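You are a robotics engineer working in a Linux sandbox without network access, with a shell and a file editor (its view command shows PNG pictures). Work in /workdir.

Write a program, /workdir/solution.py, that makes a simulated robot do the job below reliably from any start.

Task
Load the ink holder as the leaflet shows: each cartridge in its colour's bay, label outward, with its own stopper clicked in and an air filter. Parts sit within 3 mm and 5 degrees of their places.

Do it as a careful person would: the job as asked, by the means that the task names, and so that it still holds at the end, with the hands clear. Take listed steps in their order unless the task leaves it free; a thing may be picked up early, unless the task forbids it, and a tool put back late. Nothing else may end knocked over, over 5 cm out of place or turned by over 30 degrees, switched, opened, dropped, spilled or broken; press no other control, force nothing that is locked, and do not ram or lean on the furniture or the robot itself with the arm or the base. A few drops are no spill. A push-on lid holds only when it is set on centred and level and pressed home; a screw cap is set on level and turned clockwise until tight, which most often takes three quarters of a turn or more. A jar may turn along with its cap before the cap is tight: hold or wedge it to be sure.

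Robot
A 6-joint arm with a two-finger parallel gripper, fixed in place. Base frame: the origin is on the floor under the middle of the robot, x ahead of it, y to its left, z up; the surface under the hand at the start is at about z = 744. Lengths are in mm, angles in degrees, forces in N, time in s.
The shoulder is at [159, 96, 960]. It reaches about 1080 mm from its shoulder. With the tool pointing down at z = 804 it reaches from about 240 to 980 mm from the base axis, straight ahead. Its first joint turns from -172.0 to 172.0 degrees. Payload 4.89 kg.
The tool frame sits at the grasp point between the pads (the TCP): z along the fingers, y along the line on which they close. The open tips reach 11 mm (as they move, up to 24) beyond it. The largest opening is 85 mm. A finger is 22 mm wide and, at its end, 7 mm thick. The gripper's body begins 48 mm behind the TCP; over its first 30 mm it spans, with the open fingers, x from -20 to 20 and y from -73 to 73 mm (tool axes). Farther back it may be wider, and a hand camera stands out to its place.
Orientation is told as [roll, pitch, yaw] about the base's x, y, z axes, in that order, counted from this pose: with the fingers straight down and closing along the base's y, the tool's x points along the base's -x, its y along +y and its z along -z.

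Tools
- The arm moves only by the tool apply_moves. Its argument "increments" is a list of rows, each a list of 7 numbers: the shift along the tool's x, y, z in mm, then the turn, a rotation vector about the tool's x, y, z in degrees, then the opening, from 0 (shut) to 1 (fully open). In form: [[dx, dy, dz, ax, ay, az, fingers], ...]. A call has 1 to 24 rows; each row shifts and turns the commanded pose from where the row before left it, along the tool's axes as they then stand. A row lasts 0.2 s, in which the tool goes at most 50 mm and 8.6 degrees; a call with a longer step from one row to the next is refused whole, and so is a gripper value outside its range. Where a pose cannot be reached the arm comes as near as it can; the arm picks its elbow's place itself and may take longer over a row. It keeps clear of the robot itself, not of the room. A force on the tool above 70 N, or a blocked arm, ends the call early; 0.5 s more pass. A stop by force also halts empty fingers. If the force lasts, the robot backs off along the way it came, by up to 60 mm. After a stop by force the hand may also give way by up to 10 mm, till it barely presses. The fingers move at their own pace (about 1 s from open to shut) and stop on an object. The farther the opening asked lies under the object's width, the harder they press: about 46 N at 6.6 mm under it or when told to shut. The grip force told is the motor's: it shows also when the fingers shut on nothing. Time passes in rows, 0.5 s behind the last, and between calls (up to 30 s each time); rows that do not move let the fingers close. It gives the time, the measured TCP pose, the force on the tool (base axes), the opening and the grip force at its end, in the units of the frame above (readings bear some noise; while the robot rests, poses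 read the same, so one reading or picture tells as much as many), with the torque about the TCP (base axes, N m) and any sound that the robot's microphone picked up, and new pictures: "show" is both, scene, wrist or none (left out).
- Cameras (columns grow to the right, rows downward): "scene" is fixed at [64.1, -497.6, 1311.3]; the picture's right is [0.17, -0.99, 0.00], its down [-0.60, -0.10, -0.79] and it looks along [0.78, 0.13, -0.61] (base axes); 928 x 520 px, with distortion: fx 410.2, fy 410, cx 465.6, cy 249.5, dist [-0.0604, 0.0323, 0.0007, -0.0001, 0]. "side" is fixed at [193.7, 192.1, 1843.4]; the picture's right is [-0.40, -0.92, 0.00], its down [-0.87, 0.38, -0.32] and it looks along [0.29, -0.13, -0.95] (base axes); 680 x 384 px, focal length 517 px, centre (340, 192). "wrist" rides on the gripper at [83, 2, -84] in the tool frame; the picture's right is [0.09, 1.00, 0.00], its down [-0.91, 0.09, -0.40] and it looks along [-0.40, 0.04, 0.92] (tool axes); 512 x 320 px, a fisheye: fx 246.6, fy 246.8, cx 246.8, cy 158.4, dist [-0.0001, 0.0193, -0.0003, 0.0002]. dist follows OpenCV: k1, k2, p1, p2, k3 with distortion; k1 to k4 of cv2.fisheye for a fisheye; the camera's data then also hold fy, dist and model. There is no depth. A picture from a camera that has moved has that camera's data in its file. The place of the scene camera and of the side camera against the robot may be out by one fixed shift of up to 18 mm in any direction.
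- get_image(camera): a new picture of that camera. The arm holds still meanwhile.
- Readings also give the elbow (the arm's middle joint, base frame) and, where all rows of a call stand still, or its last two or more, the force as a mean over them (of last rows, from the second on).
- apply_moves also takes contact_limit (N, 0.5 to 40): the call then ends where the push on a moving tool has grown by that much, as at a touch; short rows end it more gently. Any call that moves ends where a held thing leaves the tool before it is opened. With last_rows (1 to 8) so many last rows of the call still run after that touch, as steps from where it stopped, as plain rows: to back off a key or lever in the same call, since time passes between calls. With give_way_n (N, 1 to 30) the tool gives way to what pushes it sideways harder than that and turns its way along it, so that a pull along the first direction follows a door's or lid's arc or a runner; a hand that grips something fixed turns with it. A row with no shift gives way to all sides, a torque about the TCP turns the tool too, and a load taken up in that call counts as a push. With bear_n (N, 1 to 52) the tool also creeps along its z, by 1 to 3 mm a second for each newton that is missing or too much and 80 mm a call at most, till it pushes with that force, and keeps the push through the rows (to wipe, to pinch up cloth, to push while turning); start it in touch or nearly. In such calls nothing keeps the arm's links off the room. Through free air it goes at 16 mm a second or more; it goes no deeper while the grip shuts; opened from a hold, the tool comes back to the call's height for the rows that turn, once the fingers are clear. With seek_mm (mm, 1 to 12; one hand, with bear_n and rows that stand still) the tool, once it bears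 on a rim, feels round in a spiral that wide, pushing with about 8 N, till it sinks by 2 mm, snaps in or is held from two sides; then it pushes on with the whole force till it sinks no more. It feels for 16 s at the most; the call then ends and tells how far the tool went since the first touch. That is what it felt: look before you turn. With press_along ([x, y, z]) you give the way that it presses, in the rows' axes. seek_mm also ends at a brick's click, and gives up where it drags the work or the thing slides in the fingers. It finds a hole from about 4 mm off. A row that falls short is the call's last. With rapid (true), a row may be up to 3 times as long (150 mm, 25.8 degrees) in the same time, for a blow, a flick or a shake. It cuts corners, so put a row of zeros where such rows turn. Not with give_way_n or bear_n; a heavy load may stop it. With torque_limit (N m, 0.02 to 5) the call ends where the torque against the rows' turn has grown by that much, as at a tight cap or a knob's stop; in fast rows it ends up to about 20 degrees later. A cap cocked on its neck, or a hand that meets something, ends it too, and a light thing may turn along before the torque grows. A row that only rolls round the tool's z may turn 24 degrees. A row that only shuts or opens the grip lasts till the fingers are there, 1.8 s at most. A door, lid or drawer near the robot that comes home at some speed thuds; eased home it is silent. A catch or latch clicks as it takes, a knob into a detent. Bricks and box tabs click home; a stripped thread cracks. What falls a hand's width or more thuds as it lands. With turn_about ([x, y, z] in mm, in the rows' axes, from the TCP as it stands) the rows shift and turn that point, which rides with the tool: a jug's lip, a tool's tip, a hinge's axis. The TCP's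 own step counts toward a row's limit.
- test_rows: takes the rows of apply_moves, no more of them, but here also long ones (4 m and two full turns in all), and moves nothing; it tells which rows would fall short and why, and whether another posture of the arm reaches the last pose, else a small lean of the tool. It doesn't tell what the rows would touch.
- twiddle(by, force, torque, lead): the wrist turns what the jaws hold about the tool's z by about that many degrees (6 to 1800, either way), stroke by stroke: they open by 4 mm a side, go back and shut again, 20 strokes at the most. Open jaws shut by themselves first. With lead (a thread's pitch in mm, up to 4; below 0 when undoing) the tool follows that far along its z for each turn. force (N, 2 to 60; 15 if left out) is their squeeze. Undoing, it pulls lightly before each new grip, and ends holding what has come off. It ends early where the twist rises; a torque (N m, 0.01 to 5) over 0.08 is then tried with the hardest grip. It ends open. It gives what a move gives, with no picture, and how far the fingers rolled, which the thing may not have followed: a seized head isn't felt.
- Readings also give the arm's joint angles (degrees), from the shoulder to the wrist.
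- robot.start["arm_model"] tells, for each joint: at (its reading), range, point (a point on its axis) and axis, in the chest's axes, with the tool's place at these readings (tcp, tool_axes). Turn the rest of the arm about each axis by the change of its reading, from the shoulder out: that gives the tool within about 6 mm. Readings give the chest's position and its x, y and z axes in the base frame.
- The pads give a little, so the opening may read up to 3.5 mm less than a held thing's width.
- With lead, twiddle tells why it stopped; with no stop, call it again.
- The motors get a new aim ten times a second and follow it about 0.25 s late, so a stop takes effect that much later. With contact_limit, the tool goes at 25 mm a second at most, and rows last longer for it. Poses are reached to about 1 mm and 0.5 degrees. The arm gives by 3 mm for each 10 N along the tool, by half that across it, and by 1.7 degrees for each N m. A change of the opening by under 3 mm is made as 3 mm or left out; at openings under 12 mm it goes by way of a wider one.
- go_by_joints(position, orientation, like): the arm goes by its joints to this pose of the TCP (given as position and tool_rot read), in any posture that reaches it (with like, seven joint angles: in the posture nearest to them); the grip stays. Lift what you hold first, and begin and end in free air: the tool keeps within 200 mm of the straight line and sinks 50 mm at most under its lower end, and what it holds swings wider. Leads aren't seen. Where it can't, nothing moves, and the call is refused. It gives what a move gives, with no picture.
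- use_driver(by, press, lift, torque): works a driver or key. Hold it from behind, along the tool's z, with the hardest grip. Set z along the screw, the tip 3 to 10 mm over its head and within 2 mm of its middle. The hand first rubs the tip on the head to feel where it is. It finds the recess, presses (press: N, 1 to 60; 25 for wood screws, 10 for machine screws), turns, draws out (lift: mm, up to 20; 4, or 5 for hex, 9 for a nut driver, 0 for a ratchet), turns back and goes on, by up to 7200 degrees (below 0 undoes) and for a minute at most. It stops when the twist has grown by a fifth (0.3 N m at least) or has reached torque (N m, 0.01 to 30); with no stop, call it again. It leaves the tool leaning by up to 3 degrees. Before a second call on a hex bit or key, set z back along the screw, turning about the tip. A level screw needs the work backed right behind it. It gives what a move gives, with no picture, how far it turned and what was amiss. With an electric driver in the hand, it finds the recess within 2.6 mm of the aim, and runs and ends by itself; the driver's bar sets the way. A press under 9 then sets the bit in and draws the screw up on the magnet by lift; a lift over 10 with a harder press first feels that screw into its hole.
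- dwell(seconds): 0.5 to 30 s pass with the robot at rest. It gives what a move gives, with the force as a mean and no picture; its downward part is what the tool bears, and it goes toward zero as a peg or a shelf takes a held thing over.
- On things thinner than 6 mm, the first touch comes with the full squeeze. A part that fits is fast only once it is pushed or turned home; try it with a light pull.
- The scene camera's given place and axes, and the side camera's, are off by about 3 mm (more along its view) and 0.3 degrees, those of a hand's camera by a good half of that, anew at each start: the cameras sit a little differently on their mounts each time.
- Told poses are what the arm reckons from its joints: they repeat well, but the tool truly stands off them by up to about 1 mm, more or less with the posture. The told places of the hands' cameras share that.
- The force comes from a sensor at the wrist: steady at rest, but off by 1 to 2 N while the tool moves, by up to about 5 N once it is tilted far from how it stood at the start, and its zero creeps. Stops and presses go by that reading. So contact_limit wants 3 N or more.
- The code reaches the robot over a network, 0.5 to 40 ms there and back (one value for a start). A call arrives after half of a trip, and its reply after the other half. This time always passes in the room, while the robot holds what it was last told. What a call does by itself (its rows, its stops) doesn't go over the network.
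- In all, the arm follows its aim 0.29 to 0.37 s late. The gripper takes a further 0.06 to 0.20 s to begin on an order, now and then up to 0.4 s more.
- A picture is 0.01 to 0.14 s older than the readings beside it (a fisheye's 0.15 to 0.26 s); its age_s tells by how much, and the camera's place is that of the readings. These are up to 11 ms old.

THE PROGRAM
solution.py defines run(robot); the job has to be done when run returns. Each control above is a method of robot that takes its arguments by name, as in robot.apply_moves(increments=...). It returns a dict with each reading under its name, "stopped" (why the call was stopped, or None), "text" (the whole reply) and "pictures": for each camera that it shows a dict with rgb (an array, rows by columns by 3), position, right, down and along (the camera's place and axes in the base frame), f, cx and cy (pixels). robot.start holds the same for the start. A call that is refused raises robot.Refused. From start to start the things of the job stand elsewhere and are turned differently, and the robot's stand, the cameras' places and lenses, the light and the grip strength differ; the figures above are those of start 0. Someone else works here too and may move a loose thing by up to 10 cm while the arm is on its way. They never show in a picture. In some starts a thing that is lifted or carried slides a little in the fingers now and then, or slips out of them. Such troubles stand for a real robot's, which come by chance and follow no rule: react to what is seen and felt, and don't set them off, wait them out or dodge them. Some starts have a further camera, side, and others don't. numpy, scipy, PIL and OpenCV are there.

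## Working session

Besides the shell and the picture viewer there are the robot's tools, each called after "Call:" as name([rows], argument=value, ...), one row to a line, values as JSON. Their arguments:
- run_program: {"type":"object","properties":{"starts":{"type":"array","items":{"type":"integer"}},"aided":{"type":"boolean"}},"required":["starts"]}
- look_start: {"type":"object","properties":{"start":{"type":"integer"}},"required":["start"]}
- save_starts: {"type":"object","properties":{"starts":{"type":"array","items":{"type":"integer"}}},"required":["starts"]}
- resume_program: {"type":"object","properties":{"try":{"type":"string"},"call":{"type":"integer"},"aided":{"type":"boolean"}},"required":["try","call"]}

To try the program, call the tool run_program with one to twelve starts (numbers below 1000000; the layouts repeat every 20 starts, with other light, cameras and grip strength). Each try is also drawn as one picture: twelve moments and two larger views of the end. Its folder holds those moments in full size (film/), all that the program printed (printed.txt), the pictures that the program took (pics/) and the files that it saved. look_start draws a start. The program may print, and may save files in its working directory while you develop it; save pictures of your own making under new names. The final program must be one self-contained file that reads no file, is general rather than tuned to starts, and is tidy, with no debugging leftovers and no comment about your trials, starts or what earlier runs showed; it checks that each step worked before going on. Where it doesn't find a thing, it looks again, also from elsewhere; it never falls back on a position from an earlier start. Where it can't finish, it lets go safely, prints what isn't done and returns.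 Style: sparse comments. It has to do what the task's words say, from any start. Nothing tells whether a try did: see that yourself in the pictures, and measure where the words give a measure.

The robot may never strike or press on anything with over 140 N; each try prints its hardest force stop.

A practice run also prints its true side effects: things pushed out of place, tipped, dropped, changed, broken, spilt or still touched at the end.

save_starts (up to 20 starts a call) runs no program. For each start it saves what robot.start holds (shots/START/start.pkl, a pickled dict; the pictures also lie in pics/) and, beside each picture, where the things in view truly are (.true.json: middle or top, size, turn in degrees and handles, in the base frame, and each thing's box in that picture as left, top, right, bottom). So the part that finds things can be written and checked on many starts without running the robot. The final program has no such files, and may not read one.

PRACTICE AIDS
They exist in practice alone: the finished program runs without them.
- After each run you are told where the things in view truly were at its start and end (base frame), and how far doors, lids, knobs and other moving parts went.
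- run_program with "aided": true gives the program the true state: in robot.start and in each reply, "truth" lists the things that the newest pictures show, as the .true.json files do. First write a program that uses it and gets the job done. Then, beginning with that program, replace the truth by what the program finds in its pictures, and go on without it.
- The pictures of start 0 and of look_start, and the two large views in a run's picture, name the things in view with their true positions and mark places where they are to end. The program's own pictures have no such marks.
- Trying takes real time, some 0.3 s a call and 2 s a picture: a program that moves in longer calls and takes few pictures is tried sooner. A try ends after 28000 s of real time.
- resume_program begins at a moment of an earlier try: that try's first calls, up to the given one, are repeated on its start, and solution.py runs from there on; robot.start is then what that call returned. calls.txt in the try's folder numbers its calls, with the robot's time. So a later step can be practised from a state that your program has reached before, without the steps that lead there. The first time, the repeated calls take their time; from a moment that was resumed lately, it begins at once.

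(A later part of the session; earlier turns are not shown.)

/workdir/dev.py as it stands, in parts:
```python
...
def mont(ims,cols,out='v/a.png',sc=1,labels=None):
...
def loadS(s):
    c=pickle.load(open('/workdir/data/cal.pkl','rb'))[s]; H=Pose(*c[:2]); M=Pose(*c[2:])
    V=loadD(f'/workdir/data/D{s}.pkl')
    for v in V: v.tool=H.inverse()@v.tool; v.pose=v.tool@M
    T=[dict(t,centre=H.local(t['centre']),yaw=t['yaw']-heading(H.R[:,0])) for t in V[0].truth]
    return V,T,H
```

View /workdir/v/a.png

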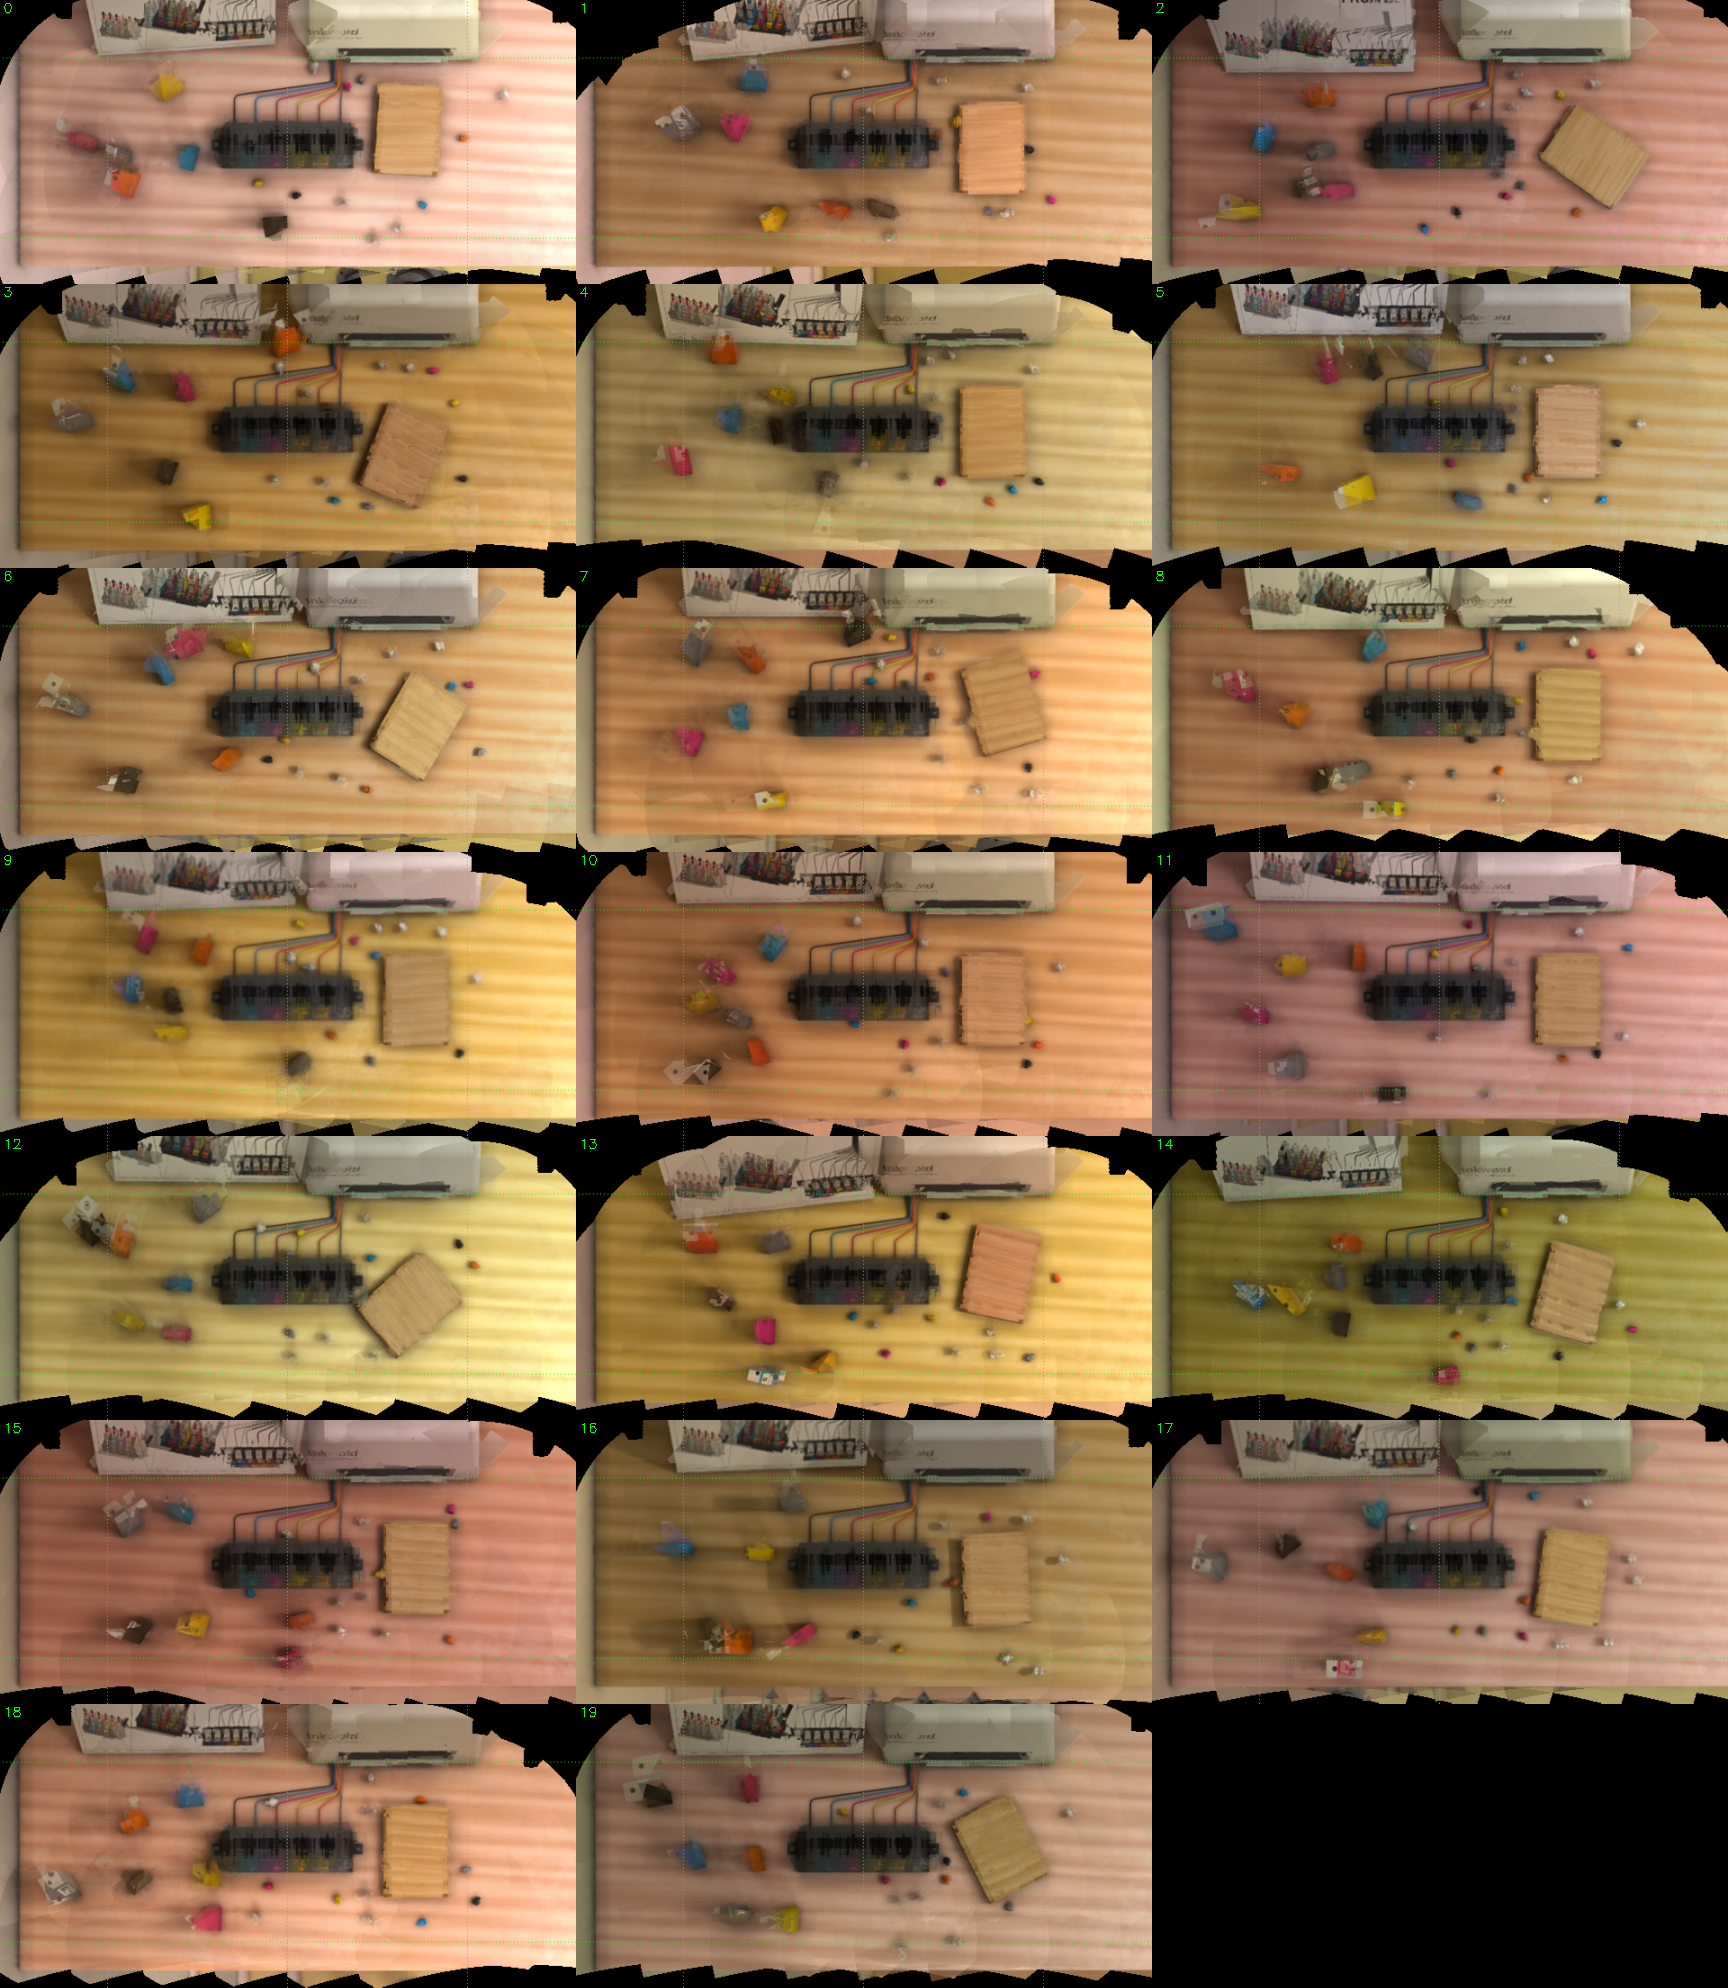

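```bash
cd /workdir && ls && cat src/a_geom.py src/b_arm.py
```

```text
base.py
cam.py
data
dev.py
m1.py
m2.py
m3.py
mont.py
pics
runs
shots
show.py
solution.py
src
start0
survey.py
t_cal.py
t_cal2.py
t_dist.py
t_hold.py
t_mos.py
v
"""Loads the ink holder as the leaflet shows: cartridges, then air filters, then stoppers."""
import itertools

import cv2
import numpy as np
from scipy import ndimage
from scipy.optimize import least_squares, linear_sum_assignment, minimize
from scipy.spatial.transform import Rotation

UP = np.array([0.0, 0.0, 1.0])
DOWNWARD = np.diag([-1.0, 1.0, -1.0])
COLOURS = ("black", "cyan", "magenta", "yellow", "orange", "grey")

# Holder frame: origin on the table under its middle, x to its back, y to the left.
HOLDER = np.array([91.0, 290.0, 45.7])
BAY = np.array([57.3, 29.2])
BAY_X = 6.0
BAY_Y = 47.0 * (2.5 - np.arange(6))
BAY_FLOOR = 12.0
TAB = np.array([19.0, 28.4])
TAB_X = -36.2

# Cartridge frame: origin in the middle of its top, label towards -x.
CARTRIDGE = np.array([56.0, 28.0, 95.0])
PORT_X = {"stopper": -14.5, "filter": 14.5}
PORT_RADIUS = {"stopper": 4.35, "filter": 3.6}


def turn(axis, degrees):
    return Rotation.from_euler(axis, degrees, degrees=True).as_matrix()


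def from_rotvec(degrees):
    return cv2.Rodrigues(np.radians(np.asarray(degrees, float)))[0]


def to_rotvec(matrix):
    return Rotation.from_matrix(matrix).as_rotvec(degrees=True)


def unit(v):
    v = np.asarray(v, float)
    return v / (np.linalg.norm(v, axis=-1, keepdims=True) + 1e-12)


def length(v):
    return np.linalg.norm(v, axis=-1)


def heading(v):
    return float(np.degrees(np.arctan2(v[1], v[0])))


def wrap(degrees):
    return (degrees + 180.0) % 360.0 - 180.0


def angle_between(a, b):
    return float(np.degrees(np.arccos(np.clip(unit(a) @ unit(b), -1, 1))))


def lattice(*axes):
    return np.stack(np.meshgrid(*axes, indexing="ij"), -1).reshape(-1, len(axes)).astype(float)


class Pose:
    def __init__(self, p=(0, 0, 0), R=np.eye(3)):
        self.p, self.R = np.array(p, float), np.array(R, float)

    def __call__(self, points):
        return np.asarray(points, float) @ self.R.T + self.p

    def __matmul__(self, other):
        return Pose(self(other.p), self.R @ other.R)

    def local(self, points):
        return (np.asarray(points, float) - self.p) @ self.R

    def inverse(self):
        return Pose(-self.p @ self.R, self.R.T)

    def shifted(self, by):
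        return Pose(self.p + by, self.R)

    def at_height(self, z):
        return Pose([self.p[0], self.p[1], z], self.R)


class View:
    """A picture of the hand's fisheye camera, with the camera's pose."""

    def __init__(self, picture, tool, mount, opening):
        self.rgb = picture["rgb"].astype(np.float32)
        self.tool, self.opening = tool, opening
        self.pose = tool @ mount
        self.focal = np.array([picture["f"], picture["fy"]])
        self.centre = np.array([picture["cx"], picture["cy"]]) - 0.5
        self.dist = picture["dist"]

    def stretch(self, angle):
        k, square = self.dist, angle * angle
        return 1 + square * (k[0] + square * (k[1] + square * (k[2] + square * k[3])))

    def project(self, points):
        q = self.pose.local(points)
        across = np.hypot(q[..., 0], q[..., 1]) + 1e-9
        angle = np.arctan2(across, q[..., 2])
        return q[..., :2] * (angle * self.stretch(angle) / across)[..., None] * self.focal + self.centre

    def ray(self, pixels):
        m = (np.asarray(pixels, float) - self.centre) / self.focal
        angle = bent = length(m) + 1e-9
        for _ in range(6):
            angle = bent / self.stretch(angle)
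        q = np.concatenate([m * (np.sin(angle) / bent)[..., None], np.cos(angle)[..., None]], -1)
        return q @ self.pose.R.T

    def on_plane(self, pixels, z):
        ray = self.ray(pixels)
        return self.pose.p + ray * ((z - self.pose.p[2]) / np.minimum(ray[..., 2], -0.02))[..., None]

    def inside(self, pixels, margin=3):
        size = np.array(self.rgb.shape[1::-1])
        framed = np.all((pixels > margin) & (pixels < size - 1 - margin), -1)
        return framed & (length((pixels - self.centre) / self.focal) < 1.0)


def sample(image, pixels):
    flat = np.asarray(pixels, np.float32).reshape(-1, 2)
    count = len(flat)
    flat = np.pad(flat, ((0, -count % 512), (0, 0))).reshape(-1, 512, 2)
    out = cv2.remap(image, flat, None, cv2.INTER_LINEAR, borderMode=cv2.BORDER_REPLICATE)
    return out.reshape(-1, *image.shape[2:])[:count].reshape(*np.shape(pixels)[:-1], *image.shape[2:])


FULL_OPENING = 85.0


def tip_reach(opening):
    """How far the fingertips stand beyond the TCP at this opening."""
    return float(np.sqrt(57.5 ** 2 - (opening / 2 - 5.5) ** 2) - 33.0)


def tool_axes(yaw, lean=0.0):
    """Fingers down and the camera behind them, as seen along yaw; lean swings the tips ahead."""
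    return turn("z", yaw) @ turn("y", -lean) @ DOWNWARD


def swing_and_yaw(R):
    across = np.cross(-UP, R[:, 2])
    swing = unit(across) * angle_between(-UP, R[:, 2])
    return swing, heading(-from_rotvec(-swing) @ R[:, 0])


def finger_boxes(opening):
    """Corners (low, high) of boxes round the fingers' parts, in the tool frame."""
    tip, half = tip_reach(opening), opening / 2
    one = np.array([
        [[-11, half, tip - 37.5], [11, half + 7, tip]],
        [[-8, half + 7, tip - 38], [8, half + 13.5, tip - 6]],
        [[-15, half, tip - 60], [15, half + 14, tip - 35]],
        [[-14, half + 14, tip - 60], [14, min(half + 42, 74), tip - 40]],
        [[-20, min(half, 8), -92], [20, min(half + 20, 50), tip - 54]],
        [[-14, 30, -92], [14, 74, -45]],
    ])
    return np.concatenate([one, np.sort(one * [1, -1, 1], axis=1)])


class Kinematics:
    def __init__(self, start):
        model = start["arm_model"]
        chest = Pose(start["chest position"], np.array(start["chest axes"]).T)
        self.used = [i for i, axis in enumerate(model["axis"]) if length(axis) > 0.5]
        self.at = np.array(model["at"])[self.used]
        self.limits = np.array(model["range"])[self.used]
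        self.points = chest(np.array(model["point"])[self.used])
        self.axes = unit(np.array(model["axis"])[self.used]) @ chest.R.T
        self.tool = chest @ Pose(model["tcp"], np.array(model["tool_axes"]).T)

    def forward(self, joints):
        frame, points, axes = Pose(), [], []
        for point, axis, change in zip(self.points, self.axes, joints - self.at):
            points.append(frame(point))
            axes.append(frame.R @ axis)
            R = from_rotvec(axis * change)
            frame = frame @ Pose(point - R @ point, R)
        return frame @ self.tool, np.array(points), np.array(axes)

    def bearing(self, point):
        """The first joint's angle with the tool pointing down at this point."""
        def aim(p):
            offset = (p - self.points[0])[:2]
            return heading(offset) - np.degrees(np.arcsin(min(1.0, 127.0 / length(offset))))
        return self.at[0] + aim(point) - aim(self.tool.p)

    def solve(self, pose, margin=3.0):
        """Joint angles for a pose in the starting posture, or None if it is out of reach."""
        first = self.bearing(pose([0, 0, -240]))
        joints = np.array([first, 20, 100, 120, 90, wrap(first - swing_and_yaw(pose.R)[1])])
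        for _ in range(25):
            tool, points, axes = self.forward(joints)
            error = np.r_[(pose.p - tool.p) / 300, np.radians(to_rotvec(pose.R @ tool.R.T))]
            if length(error) < 1e-3:
                joints[-1] = wrap(joints[-1])
                free = np.all((joints > self.limits[:, 0] + margin) & (joints < self.limits[:, 1] - margin))
                return joints if free and joints[2] > 14 else None
            J = np.vstack([np.cross(axes, tool.p - points).T / 300, axes.T])
            step = np.degrees(np.linalg.solve(J.T @ J + 1e-4 * np.eye(6), J.T @ error))
            joints = joints + step * min(1.0, 25 / np.abs(step).max())
        return None


class Arm:
    """Moves in absolute poses and keeps track of the pose that the robot was last told."""

    def __init__(self, robot):
        self.robot = robot
        self.kinematics = Kinematics(robot.start)
        self.note(robot.start)
        self.aim, self.trust = self.tool, 1
        self.asked = FULL_OPENING
        picture = robot.start["pictures"]["wrist"]
        axes = np.array([picture["right"], picture["down"], picture["along"]]).T
        self.mount = self.tool.inverse() @ Pose(picture["position"], Rotation.from_matrix(axes).as_matrix())

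    def note(self, reply):
        self.reply = reply
        self.tool = Pose(reply["position"], turn("xyz", reply["tool_rot"]) @ DOWNWARD)
        self.joints = np.array(reply["joint angles"])[self.kinematics.used]
        self.width = reply["gripper_width"]
        self.force = np.array(reply.get("mean force", reply["contact_force"]), float)

    def send(self, poses, **options):
        """Runs through the poses, one a row. False if it was stopped on the way."""
        for first in range(0, len(poses), 24):
            rows = []
            for pose in poses[first:first + 24]:
                step = self.aim.inverse() @ pose
                rows.append([float(v) for v in (*step.p, *to_rotvec(step.R), self.asked / FULL_OPENING)])
                self.aim = pose
            self.note(self.robot.apply_moves(increments=rows, **options))
            astray = length(self.tool.p - self.aim.p) > 3 or length(to_rotvec(self.tool.R @ self.aim.R.T)) > 1.5
            self.trust = 1 if self.reply["stopped"] or astray or "bear_n" in options else min(self.trust + 1, 6)
            give = self.tool.R @ (self.force @ self.tool.R * [0.15, 0.15, 0.3])
            measured = self.tool.p - (give if length(self.force) > 6 else 0)
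            self.aim = Pose(self.aim.p + (measured - self.aim.p) / self.trust,
                            from_rotvec(to_rotvec(self.tool.R @ self.aim.R.T) / self.trust) @ self.aim.R)
            if self.reply["stopped"]:
                return False
        return True

    def between(self, a, b, step=40.0):
        """Poses along a straight line, rolling the way round that the last joint allows."""
        def parts(pose):
            swing, yaw = swing_and_yaw(pose.R)
            joints = self.kinematics.solve(pose, margin=-5)
            near = self.kinematics.bearing(pose.p) if joints is None else joints[0] - joints[-1]
            return np.r_[pose.p, swing, near + wrap(yaw - near)]
        u, v = parts(a), parts(b)
        count = int(max(length((v - u)[:3]) / step, (length((v - u)[3:6]) + abs(v[6] - u[6])) / 8)) + 1
        return [Pose(w[:3], from_rotvec(w[3:6]) @ tool_axes(w[6])) for w in np.linspace(u, v, count + 1)[1:]]

    def move(self, *targets, step=40.0, **options):
        poses = []
        for a, b in zip((self.aim, *targets), targets):
            poses += self.between(a, b, step) + [b]
        return self.send(poses, **options)

    def settle(self, target, tolerance=0.4):
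        """Goes to a pose in free air and trims what the joints' friction leaves."""
        if not self.move(target):
            return False
        for _ in range(4):
            error = target.p - self.tool.p
            if length(error[:2]) < tolerance and abs(error[2]) < 2 * tolerance:
                break
            trimmed = self.aim.shifted(0.6 * error)
            self.send([trimmed.shifted(3 * UP), trimmed.shifted(3 * UP), trimmed, trimmed])
        return length(target.p - self.tool.p) < 3

    def jaws(self, opening):
        self.asked = float(np.clip(opening, 0, FULL_OPENING))
        self.send([self.aim] * 3)
        return self.width

    def look(self):
        self.send([self.aim] * 2, show="wrist")
        return View(self.reply["pictures"]["wrist"], self.tool, self.mount, self.width)
```

```bash
cd /workdir && cat src/c_edges.py src/d_holder.py src/x_collect.py dev.py; ls src data runs
```

```text
def outline(corners, spacing=3.0, closed=True, trim=1.5):
    """Points along a polygon's sides, each with a second one a little further on."""
    corners = np.asarray(corners, float)
    pairs = []
    for a, b in zip(corners, np.roll(corners, -1, 0) if closed else corners[1:]):
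        along = np.linspace(trim, length(b - a) - trim, max(2, int(length(b - a) / spacing)))
        points = a + along[:, None] * unit(b - a)
        pairs.append(np.stack([points, points + 0.2 * unit(b - a)], 1))
    return np.concatenate(pairs)


def rectangle(middle, size):
    return np.asarray(middle) + np.array([[-1, -1, 0], [1, -1, 0], [1, 1, 0], [-1, 1, 0]]) * np.r_[size[:2], 0] / 2


def circle(middle, radius, count=20):
    angles = np.linspace(0, 2 * np.pi, count, endpoint=False)[:, None] + [0, 0.03]
    return np.asarray(middle) + radius * np.stack([np.cos(angles), np.sin(angles), 0 * angles], -1)


def hand_mask(view):
    """The pixels that the fingers may cover."""
    mask = np.zeros(view.rgb.shape[:2], np.uint8)
    for low, high in finger_boxes(view.opening):
        pixels = view.project(view.tool(lattice(*np.linspace(low, high, 3).T)))
        cv2.fillConvexPoly(mask, cv2.convexHull(np.round(pixels).astype(np.int32)), 1)
    return cv2.dilate(mask, np.ones((5, 5), np.uint8))


def find_edges(view, pairs, reach, brighter=0, weakest=4.0):
    """Looks across projected model edges for the picture's edge.

    brighter is 1 where the side to the edge's left is the lighter one, -1 for the other, 0 for either.
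    Gives the pixels found, the edges' normals and which of them count.
    """
    pixels = view.project(pairs)
    start, along = pixels[:, 0], unit(pixels[:, 1] - pixels[:, 0])
    normal = along[:, ::-1] * [1, -1]
    steps = np.arange(-reach - 1, reach + 1.01, 0.5)
    line = start[:, None] + steps[:, None] * normal[:, None]
    profile = sum(sample(view.rgb, line + side * along[:, None]) for side in (-1, 0, 1)) / 3
    slope = ndimage.gaussian_filter1d(profile, 1.2, axis=1, order=1, mode="nearest") * 2
    strength = length(slope) / np.sqrt(3) * (np.reshape(brighter, (-1, 1)) * slope.sum(-1) >= 0)
    favoured = strength * np.exp(-0.5 * (steps / reach) ** 2)
    peaks = (strength[:, 1:-1] >= strength[:, :-2]) & (strength[:, 1:-1] >= strength[:, 2:])
    best = (favoured[:, 1:-1] * peaks).argmax(1) + 1
    rows = np.arange(len(best))
    before, top, after = (strength[rows, best + k] for k in (-1, 0, 1))
    offset = steps[best] + np.clip(0.25 * (before - after) / (before + after - 2 * top - 1e-6), -0.25, 0.25)
    good = peaks[rows, best - 1] & (top > weakest) & view.inside(start)
    return start + offset[:, None] * normal, normal, good


def edge_errors(view, points, found):
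    pixels, normal, good = found
    return ((view.project(points) - pixels) * normal).sum(-1)[good]


def robust_fit(errors, start, scale, spread=None, rounds=3):
    """Gauss-Newton steps that discount errors beyond scale; spread ties the values to zero."""
    x = np.array(start, float)
    tie = np.zeros(len(x)) if spread is None else 1 / np.square(spread)
    for _ in range(rounds):
        e = errors(x)
        J = np.stack([(errors(x + d) - e) / 0.01 for d in 0.01 * np.eye(len(x))], 1)
        weighted = J.T / (1 + (e / scale) ** 2)
        x -= np.linalg.solve(weighted @ J + np.diag(tie + 0.01), weighted @ e + tie * x)
    return x


def plan_view(view, image, frame, xs, ys):
    """The picture as it falls on the frame's x-y plane, and where it is known."""
    pixels = view.project(frame(lattice(xs, ys, [0]).reshape(len(xs), len(ys), 3)))
    return sample(image, pixels), view.inside(pixels) & (sample(hand_mask(view), pixels) == 0)


def spot_holder(view, top):
    """The best match for the holder's top on a level plane: (score, pose of the holder)."""
    def relief(image):
        image = np.log(image + 0.03)
        return cv2.GaussianBlur(image, (0, 0), 1) - 0.7 * cv2.GaussianBlur(image, (0, 0), 7)

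    x, y = np.arange(-60, 61, 3.0)[:, None], np.arange(-162, 163, 3.0)[None]
    aside = np.abs(y[..., None] - BAY_Y).min(-1)
    pattern = np.full((x.size, y.size), 0.8, np.float32)
    pattern[(abs(x) < HOLDER[0] / 2) & (abs(y) < HOLDER[1] / 2)] = 0.3
    pattern[(abs(x - BAY_X) < BAY[0] / 2) & (aside < BAY[1] / 2)] = 0.1
    pattern[(abs(x - TAB_X) < TAB[0] / 2) & (aside < TAB[1] / 2)] = 0.7
    xs, ys = np.arange(-360, 360, 3.0), np.arange(-510, 510, 3.0)
    matches = []
    for yaw in range(-45, 46, 2):
        frame = Pose(view.on_plane(view.centre, top), turn("z", yaw))
        image, _ = plan_view(view, view.rgb.max(-1) / 255, frame, xs, ys)
        score = cv2.matchTemplate(relief(image), relief(pattern), cv2.TM_CCOEFF_NORMED)
        i, j = np.unravel_index(score.argmax(), score.shape)
        middle = frame([xs[i + x.size // 2], ys[j + y.size // 2], -HOLDER[2]])
        matches.append((score[i, j], Pose(middle, frame.R)))
    return max(matches, key=lambda match: match[0])


def pad_edges(opening):
    inner, outer, tip = opening / 2 + 0.25, opening / 2 + 6.6, tip_reach(opening)
    one = outline([[11, outer, tip - 7], [11, outer, tip], [11, inner, tip], [-11, inner, tip],
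                   [-11, inner, tip - 25]], 2.0, closed=False)
    return np.concatenate([one, one * [1, -1, 1]])


def fit_holder(views, holder, mount):
    """Refines the holder's pose together with the camera's seat on the hand; also gives the share of edges met."""
    rims = np.concatenate([outline(rectangle([BAY_X, y, HOLDER[2]], BAY), 6) for y in BAY_Y])
    tabs = np.concatenate([outline(rectangle([TAB_X, y, HOLDER[2] + 0.45], TAB), 6, closed=False) for y in BAY_Y])
    edges, brighter = np.concatenate([rims, tabs]), np.r_[-np.ones(len(rims)), np.ones(len(tabs))]
    pads = pad_edges(views[0].opening)
    hand = hand_mask(views[0])

    def adopt(x):
        seat = Pose(mount.p + x[4:7], from_rotvec(x[7:]) @ mount.R)
        for view in views:
            view.pose = view.tool @ seat
        return holder @ Pose(x[:3], from_rotvec(x[3] * UP)), seat

    def errors(x):
        points = adopt(x)[0](edges[:, 0])
        return np.concatenate([edge_errors(view, points, found) for view, found in zip(views, on_holder)]
                              + [edge_errors(view, view.tool(pads[:, 0]), found) for view, found in zip(views, on_pads)])

    x = np.zeros(10)
    for reach in (14, 10, 6, 4, 2, 2):
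        placed = adopt(x)[0](edges)
        on_holder = [find_edges(view, placed, reach, brighter, 2.5) for view in views]
        on_holder = [(pixels, normal, good & (sample(hand, pixels) == 0)) for pixels, normal, good in on_holder]
        on_pads = [find_edges(view, view.tool(pads), reach, 0, 8) for view in views] if reach < 5 else []
        x = robust_fit(errors, x, reach / 5, np.r_[[99] * 4, np.repeat([5, 0.15], 3) * (1 if reach < 8 else 0.001)])
    return *adopt(x), np.sum(np.abs(errors(x)) < 0.7) / (len(views) * (len(edges) + len(pads)))
import pickle,time
def spot_holder(view,z):
    step=3.0
    x=np.arange(-60,60.1,step)[:,None]; y=np.arange(-162,162.1,step)[None,:]
    off=np.abs(y[...,None]-BAY_Y).min(-1)
    T=np.full((x.size,y.size),0.8,np.float32)
    T[(abs(x)<HOLDER[0]/2)&(abs(y)<HOLDER[1]/2)]=0.3
    T[(abs(x-BAY_X)<BAY[0]/2)&(off<BAY[1]/2)]=0.1
    T[(abs(x-TAB_X)<TAB[0]/2)&(off<TAB[1]/2)]=0.7
    def prep(im):
        im=np.log(im+0.03); return cv2.GaussianBlur(im,(0,0),1)-0.7*cv2.GaussianBlur(im,(0,0),7)
    T=prep(T)
    best=(-1,)
    g=np.arange(-510,510,step); grid=lattice(g,g,[0]).reshape(len(g),len(g),3)
    for yaw in range(-20,21,2):
        fr=Pose([650,0,z],turn('z',yaw))
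        px=view.project(fr(grid))
        im=prep(sample(view.rgb.max(-1).astype(np.float32)/255,px))
        sc=cv2.matchTemplate(im,T,cv2.TM_CCOEFF_NORMED)
        i,j=np.unravel_index(sc.argmax(),sc.shape)
        if sc[i,j]>best[0]: best=(sc[i,j],Pose(fr(grid[i+x.size//2,j+y.size//2]),fr.R))
    return best
def run(robot):
    a=Arm(robot); D=[]
    def snap(tag):
        v=a.look(); D.append(dict(tag=tag,pic=a.reply['pictures']['wrist'],tool=(a.tool.p,a.tool.R),mount=(a.mount.p,a.mount.R),w=a.width,truth=a.reply.get('truth'))); return v
    a.move(Pose([560,0,1120],tool_axes(0)))
    sc,H=spot_holder(snap('high'),785); H=H.shifted(-45*UP)
    def at(x,y,z,yaw,lean=0,tag=''):
        if not a.move(H@Pose([x,y,z],tool_axes(yaw,lean))): print(a.reply['stopped'],x,y,z,yaw)
        snap(tag)
    for x,y,z,yaw,lean in [(-10,0,170,0,0),(-60,0,170,0,25),(20,0,175,0,-20),(0,0,170,90,0),(0,0,170,-90,0),(0,0,175,-150,0)]: at(x,y,z,yaw,lean,'cal')
    for i,x in enumerate((-115,10,135)):
        ys=np.arange(-440,361,160) if i!=1 else np.arange(-500,401,150)
        for y in ys[::(-1)**i]:
            p=H([x,y,230]); r=length(p[:2]-[60,0])
            if r>860: p[:2]=[60,0]+(p[:2]-[60,0])*860/r
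            at(*H.local(p),0,0,'survey')
    pickle.dump(D,open('D.pkl','wb'))
import glob,pickle,time,sys
for f in sorted(glob.glob('/workdir/src/[a-w]_*.py')): exec(compile(open(f).read(),f,'exec'))
def loadD(path):
    out=[]
    for d in pickle.load(open(path,'rb')):
        v=View(d['pic'],Pose(*d['tool']),Pose(*d['mount']),d['w']); v.tag=d['tag']; v.truth=d['truth']; v.mount=Pose(*d['mount']); out.append(v)
    return out
def mont(ims,cols,out='v/a.png',sc=1,labels=None):
    ims=[np.ascontiguousarray(np.clip(i,0,255).astype(np.uint8)) for i in ims]
    ims=[i if i.ndim==3 else np.dstack([i]*3) for i in ims]
    if sc!=1: ims=[cv2.resize(i,None,fx=sc,fy=sc,interpolation=cv2.INTER_CUBIC if sc>1 else cv2.INTER_AREA) for i in ims]
    for k,i in enumerate(ims): cv2.putText(i,str(labels[k] if labels else k),(3,12),0,.45,(0,255,0),1)
    H=max(i.shape[0] for i in ims);W=max(i.shape[1] for i in ims)
    ims=[np.pad(i,((0,H-i.shape[0]),(0,W-i.shape[1]),(0,0))) for i in ims]
    while len(ims)%cols: ims.append(ims[0]*0)
    cv2.imwrite(out,np.vstack([np.hstack(ims[i:i+cols]) for i in range(0,len(ims),cols)])[:,:,::-1])
np.set_printoptions(precision=2,suppress=True,linewidth=200)
def loadS(s):
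    c=pickle.load(open('/workdir/data/cal.pkl','rb'))[s]; H=Pose(*c[:2]); M=Pose(*c[2:])
    V=loadD(f'/workdir/data/D{s}.pkl')
    for v in V: v.tool=H.inverse()@v.tool; v.pose=v.tool@M
    T=[dict(t,centre=H.local(t['centre']),yaw=t['yaw']-heading(H.R[:,0])) for t in V[0].truth]
    return V,T,H
data:
D0.pkl
D1.pkl
D10.pkl
D11.pkl
D12.pkl
D13.pkl
D14.pkl
D15.pkl
D16.pkl
D17.pkl
D18.pkl
D19.pkl
D2.pkl
D3.pkl
D4.pkl
D5.pkl
D6.pkl
D7.pkl
D8.pkl
D9.pkl
cal.pkl
cal0.pkl
mos.pkl

runs:
002_start1
003_start6
004_start6
006_start6
007_start15
008_start0
008_start1
008_start2
008_start3
008_start4
008_start5
008_start6
008_start7
008_start8
008_start9
009_start10
009_start11
009_start12
009_start13
009_start14
009_start16
009_start17
009_start18
009_start19

src:
a_geom.py
b_arm.py
c_edges.py
d_holder.py
x_collect.py
```

```bash
cd /workdir && cat t_mos.py; cat > t1.py <<'E'
from dev import *
V,T,H=loadS(0)
mont([v.rgb for v in V[0:12]],3,'v/a.png')
for t in T: print(t)
E
python t1.py
```

```text
from dev import *
import warnings; warnings.simplefilter('ignore')
xs=np.arange(-300,330,2.);ys=np.arange(-640,640,2.)
ims=[]
for s in range(20):
    V,T,H=loadS(s); L=[]
    for v in V[1:]:
        im,ok=plan_view(v,v.rgb,Pose(),xs,ys)
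        d=length(lattice(xs,ys).reshape(len(xs),len(ys),2)-v.pose.p[:2])/v.pose.p[2]
        im[~ok|(d>.95)]=np.nan; L.append(im)
    ims.append(np.nan_to_num(np.nanmedian(L,0)))
pickle.dump(ims,open('data/mos.pkl','wb'))
o=[]
for im in ims:
    im=im.copy()
    for x in (-200,200): im[(x+300)//2,::4]=(0,255,0)
    for y in (-400,0,400): im[::4,(y+640)//2]=(0,255,0)
    o.append(im[::-1,::-1])
mont(o,3,sc=.9)
{'name': 'black ink cartridge', 'centre': array([-165.53,   27.08,   47.78]), 'size': [28.0, 56.0, 95.0], 'yaw': -175.4712908186005, 'tilt': 0, 'foot_top_z': [744.0, 839.0]}
{'name': 'air filter', 'centre': array([23.83, 75.83, 27.78]), 'size': [19.0, 19.0, 31.0], 'yaw': -101.4712908186005, 'tilt': 1, 'foot_top_z': [756.0, 787.0]}
{'name': 'cyan ink cartridge', 'centre': array([-21.78, 214.28,  47.78]), 'size': [28.0, 56.0, 95.0], 'yaw': 75.5287091813995, 'tilt': 0, 'foot_top_z': [744.0, 839.0]}
{'name': 'air filter', 'centre': array([-179.54, -249.31,   15.78]), 'size': [19.0, 19.0, 31.0], 'yaw': -68.4712908186005, 'tilt': 0, 'foot_top_z': [744.0, 775.0]}
{'name': 'magenta ink cartridge', 'centre': array([ 15.78, 450.04,  47.78]), 'size': [28.0, 56.0, 95.0], 'yaw': 163.5287091813995, 'tilt': 0, 'foot_top_z': [744.0, 839.0]}
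{'name': 'air filter', 'centre': array([-204.95, -194.77,   15.78]), 'size': [19.0, 19.0, 31.0], 'yaw': -122.4712908186005, 'tilt': 0, 'foot_top_z': [744.0, 775.0]}
{'name': 'yellow ink cartridge', 'centre': array([126.72, 259.51,  47.78]), 'size': [28.0, 56.0, 95.0], 'yaw': -146.4712908186005, 'tilt': 0, 'foot_top_z': [744.0, 839.0]}
{'name': 'air filter', 'centre': array([ 111.2 , -479.85,   15.78]), 'size': [19.0, 19.0, 31.0], 'yaw': 114.5287091813995, 'tilt': 0, 'foot_top_z': [744.0, 775.0]}
{'name': 'orange ink cartridge', 'centre': array([-81.05, 346.89,  47.78]), 'size': [28.0, 56.0, 95.0], 'yaw': -111.4712908186005, 'tilt': 0, 'foot_top_z': [744.0, 839.0]}
{'name': 'air filter', 'centre': array([-122.11, -124.53,   15.78]), 'size': [19.0, 19.0, 31.0], 'yaw': -121.4712908186005, 'tilt': 0, 'foot_top_z': [744.0, 775.0]}
{'name': 'grey ink cartridge', 'centre': array([-16.59, 373.91,  47.78]), 'size': [28.0, 56.0, 95.0], 'yaw': -7.471290818600501, 'tilt': 0, 'foot_top_z': [744.0, 839.0]}
{'name': 'air filter', 'centre': array([173.37, -58.22,   9.78]), 'size': [19.0, 19.0, 31.0], 'yaw': 84.5287091813995, 'tilt': 91, 'foot_top_z': [742.0, 765.0]}
{'name': 'black stopper', 'centre': array([-104.5 ,  -20.25,    7.78]), 'size': [15.0, 15.0, 20.0], 'yaw': 105.5287091813995, 'tilt': 91, 'foot_top_z': [744.0, 759.0]}
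{'name': 'cyan stopper', 'centre': array([-125.32, -300.06,    7.78]), 'size': [15.0, 15.0, 20.0], 'yaw': -135.4712908186005, 'tilt': 91, 'foot_top_z': [744.0, 759.0]}
{'name': 'magenta stopper', 'centre': array([ 132.88, -132.86,    7.78]), 'size': [15.0, 15.0, 20.0], 'yaw': 13.528709181399499, 'tilt': 91, 'foot_top_z': [744.0, 759.0]}
{'name': 'yellow stopper', 'centre': array([-78.6 ,  63.5 ,   7.78]), 'size': [15.0, 15.0, 20.0], 'yaw': -57.4712908186005, 'tilt': 91, 'foot_top_z': [744.0, 759.0]}
```

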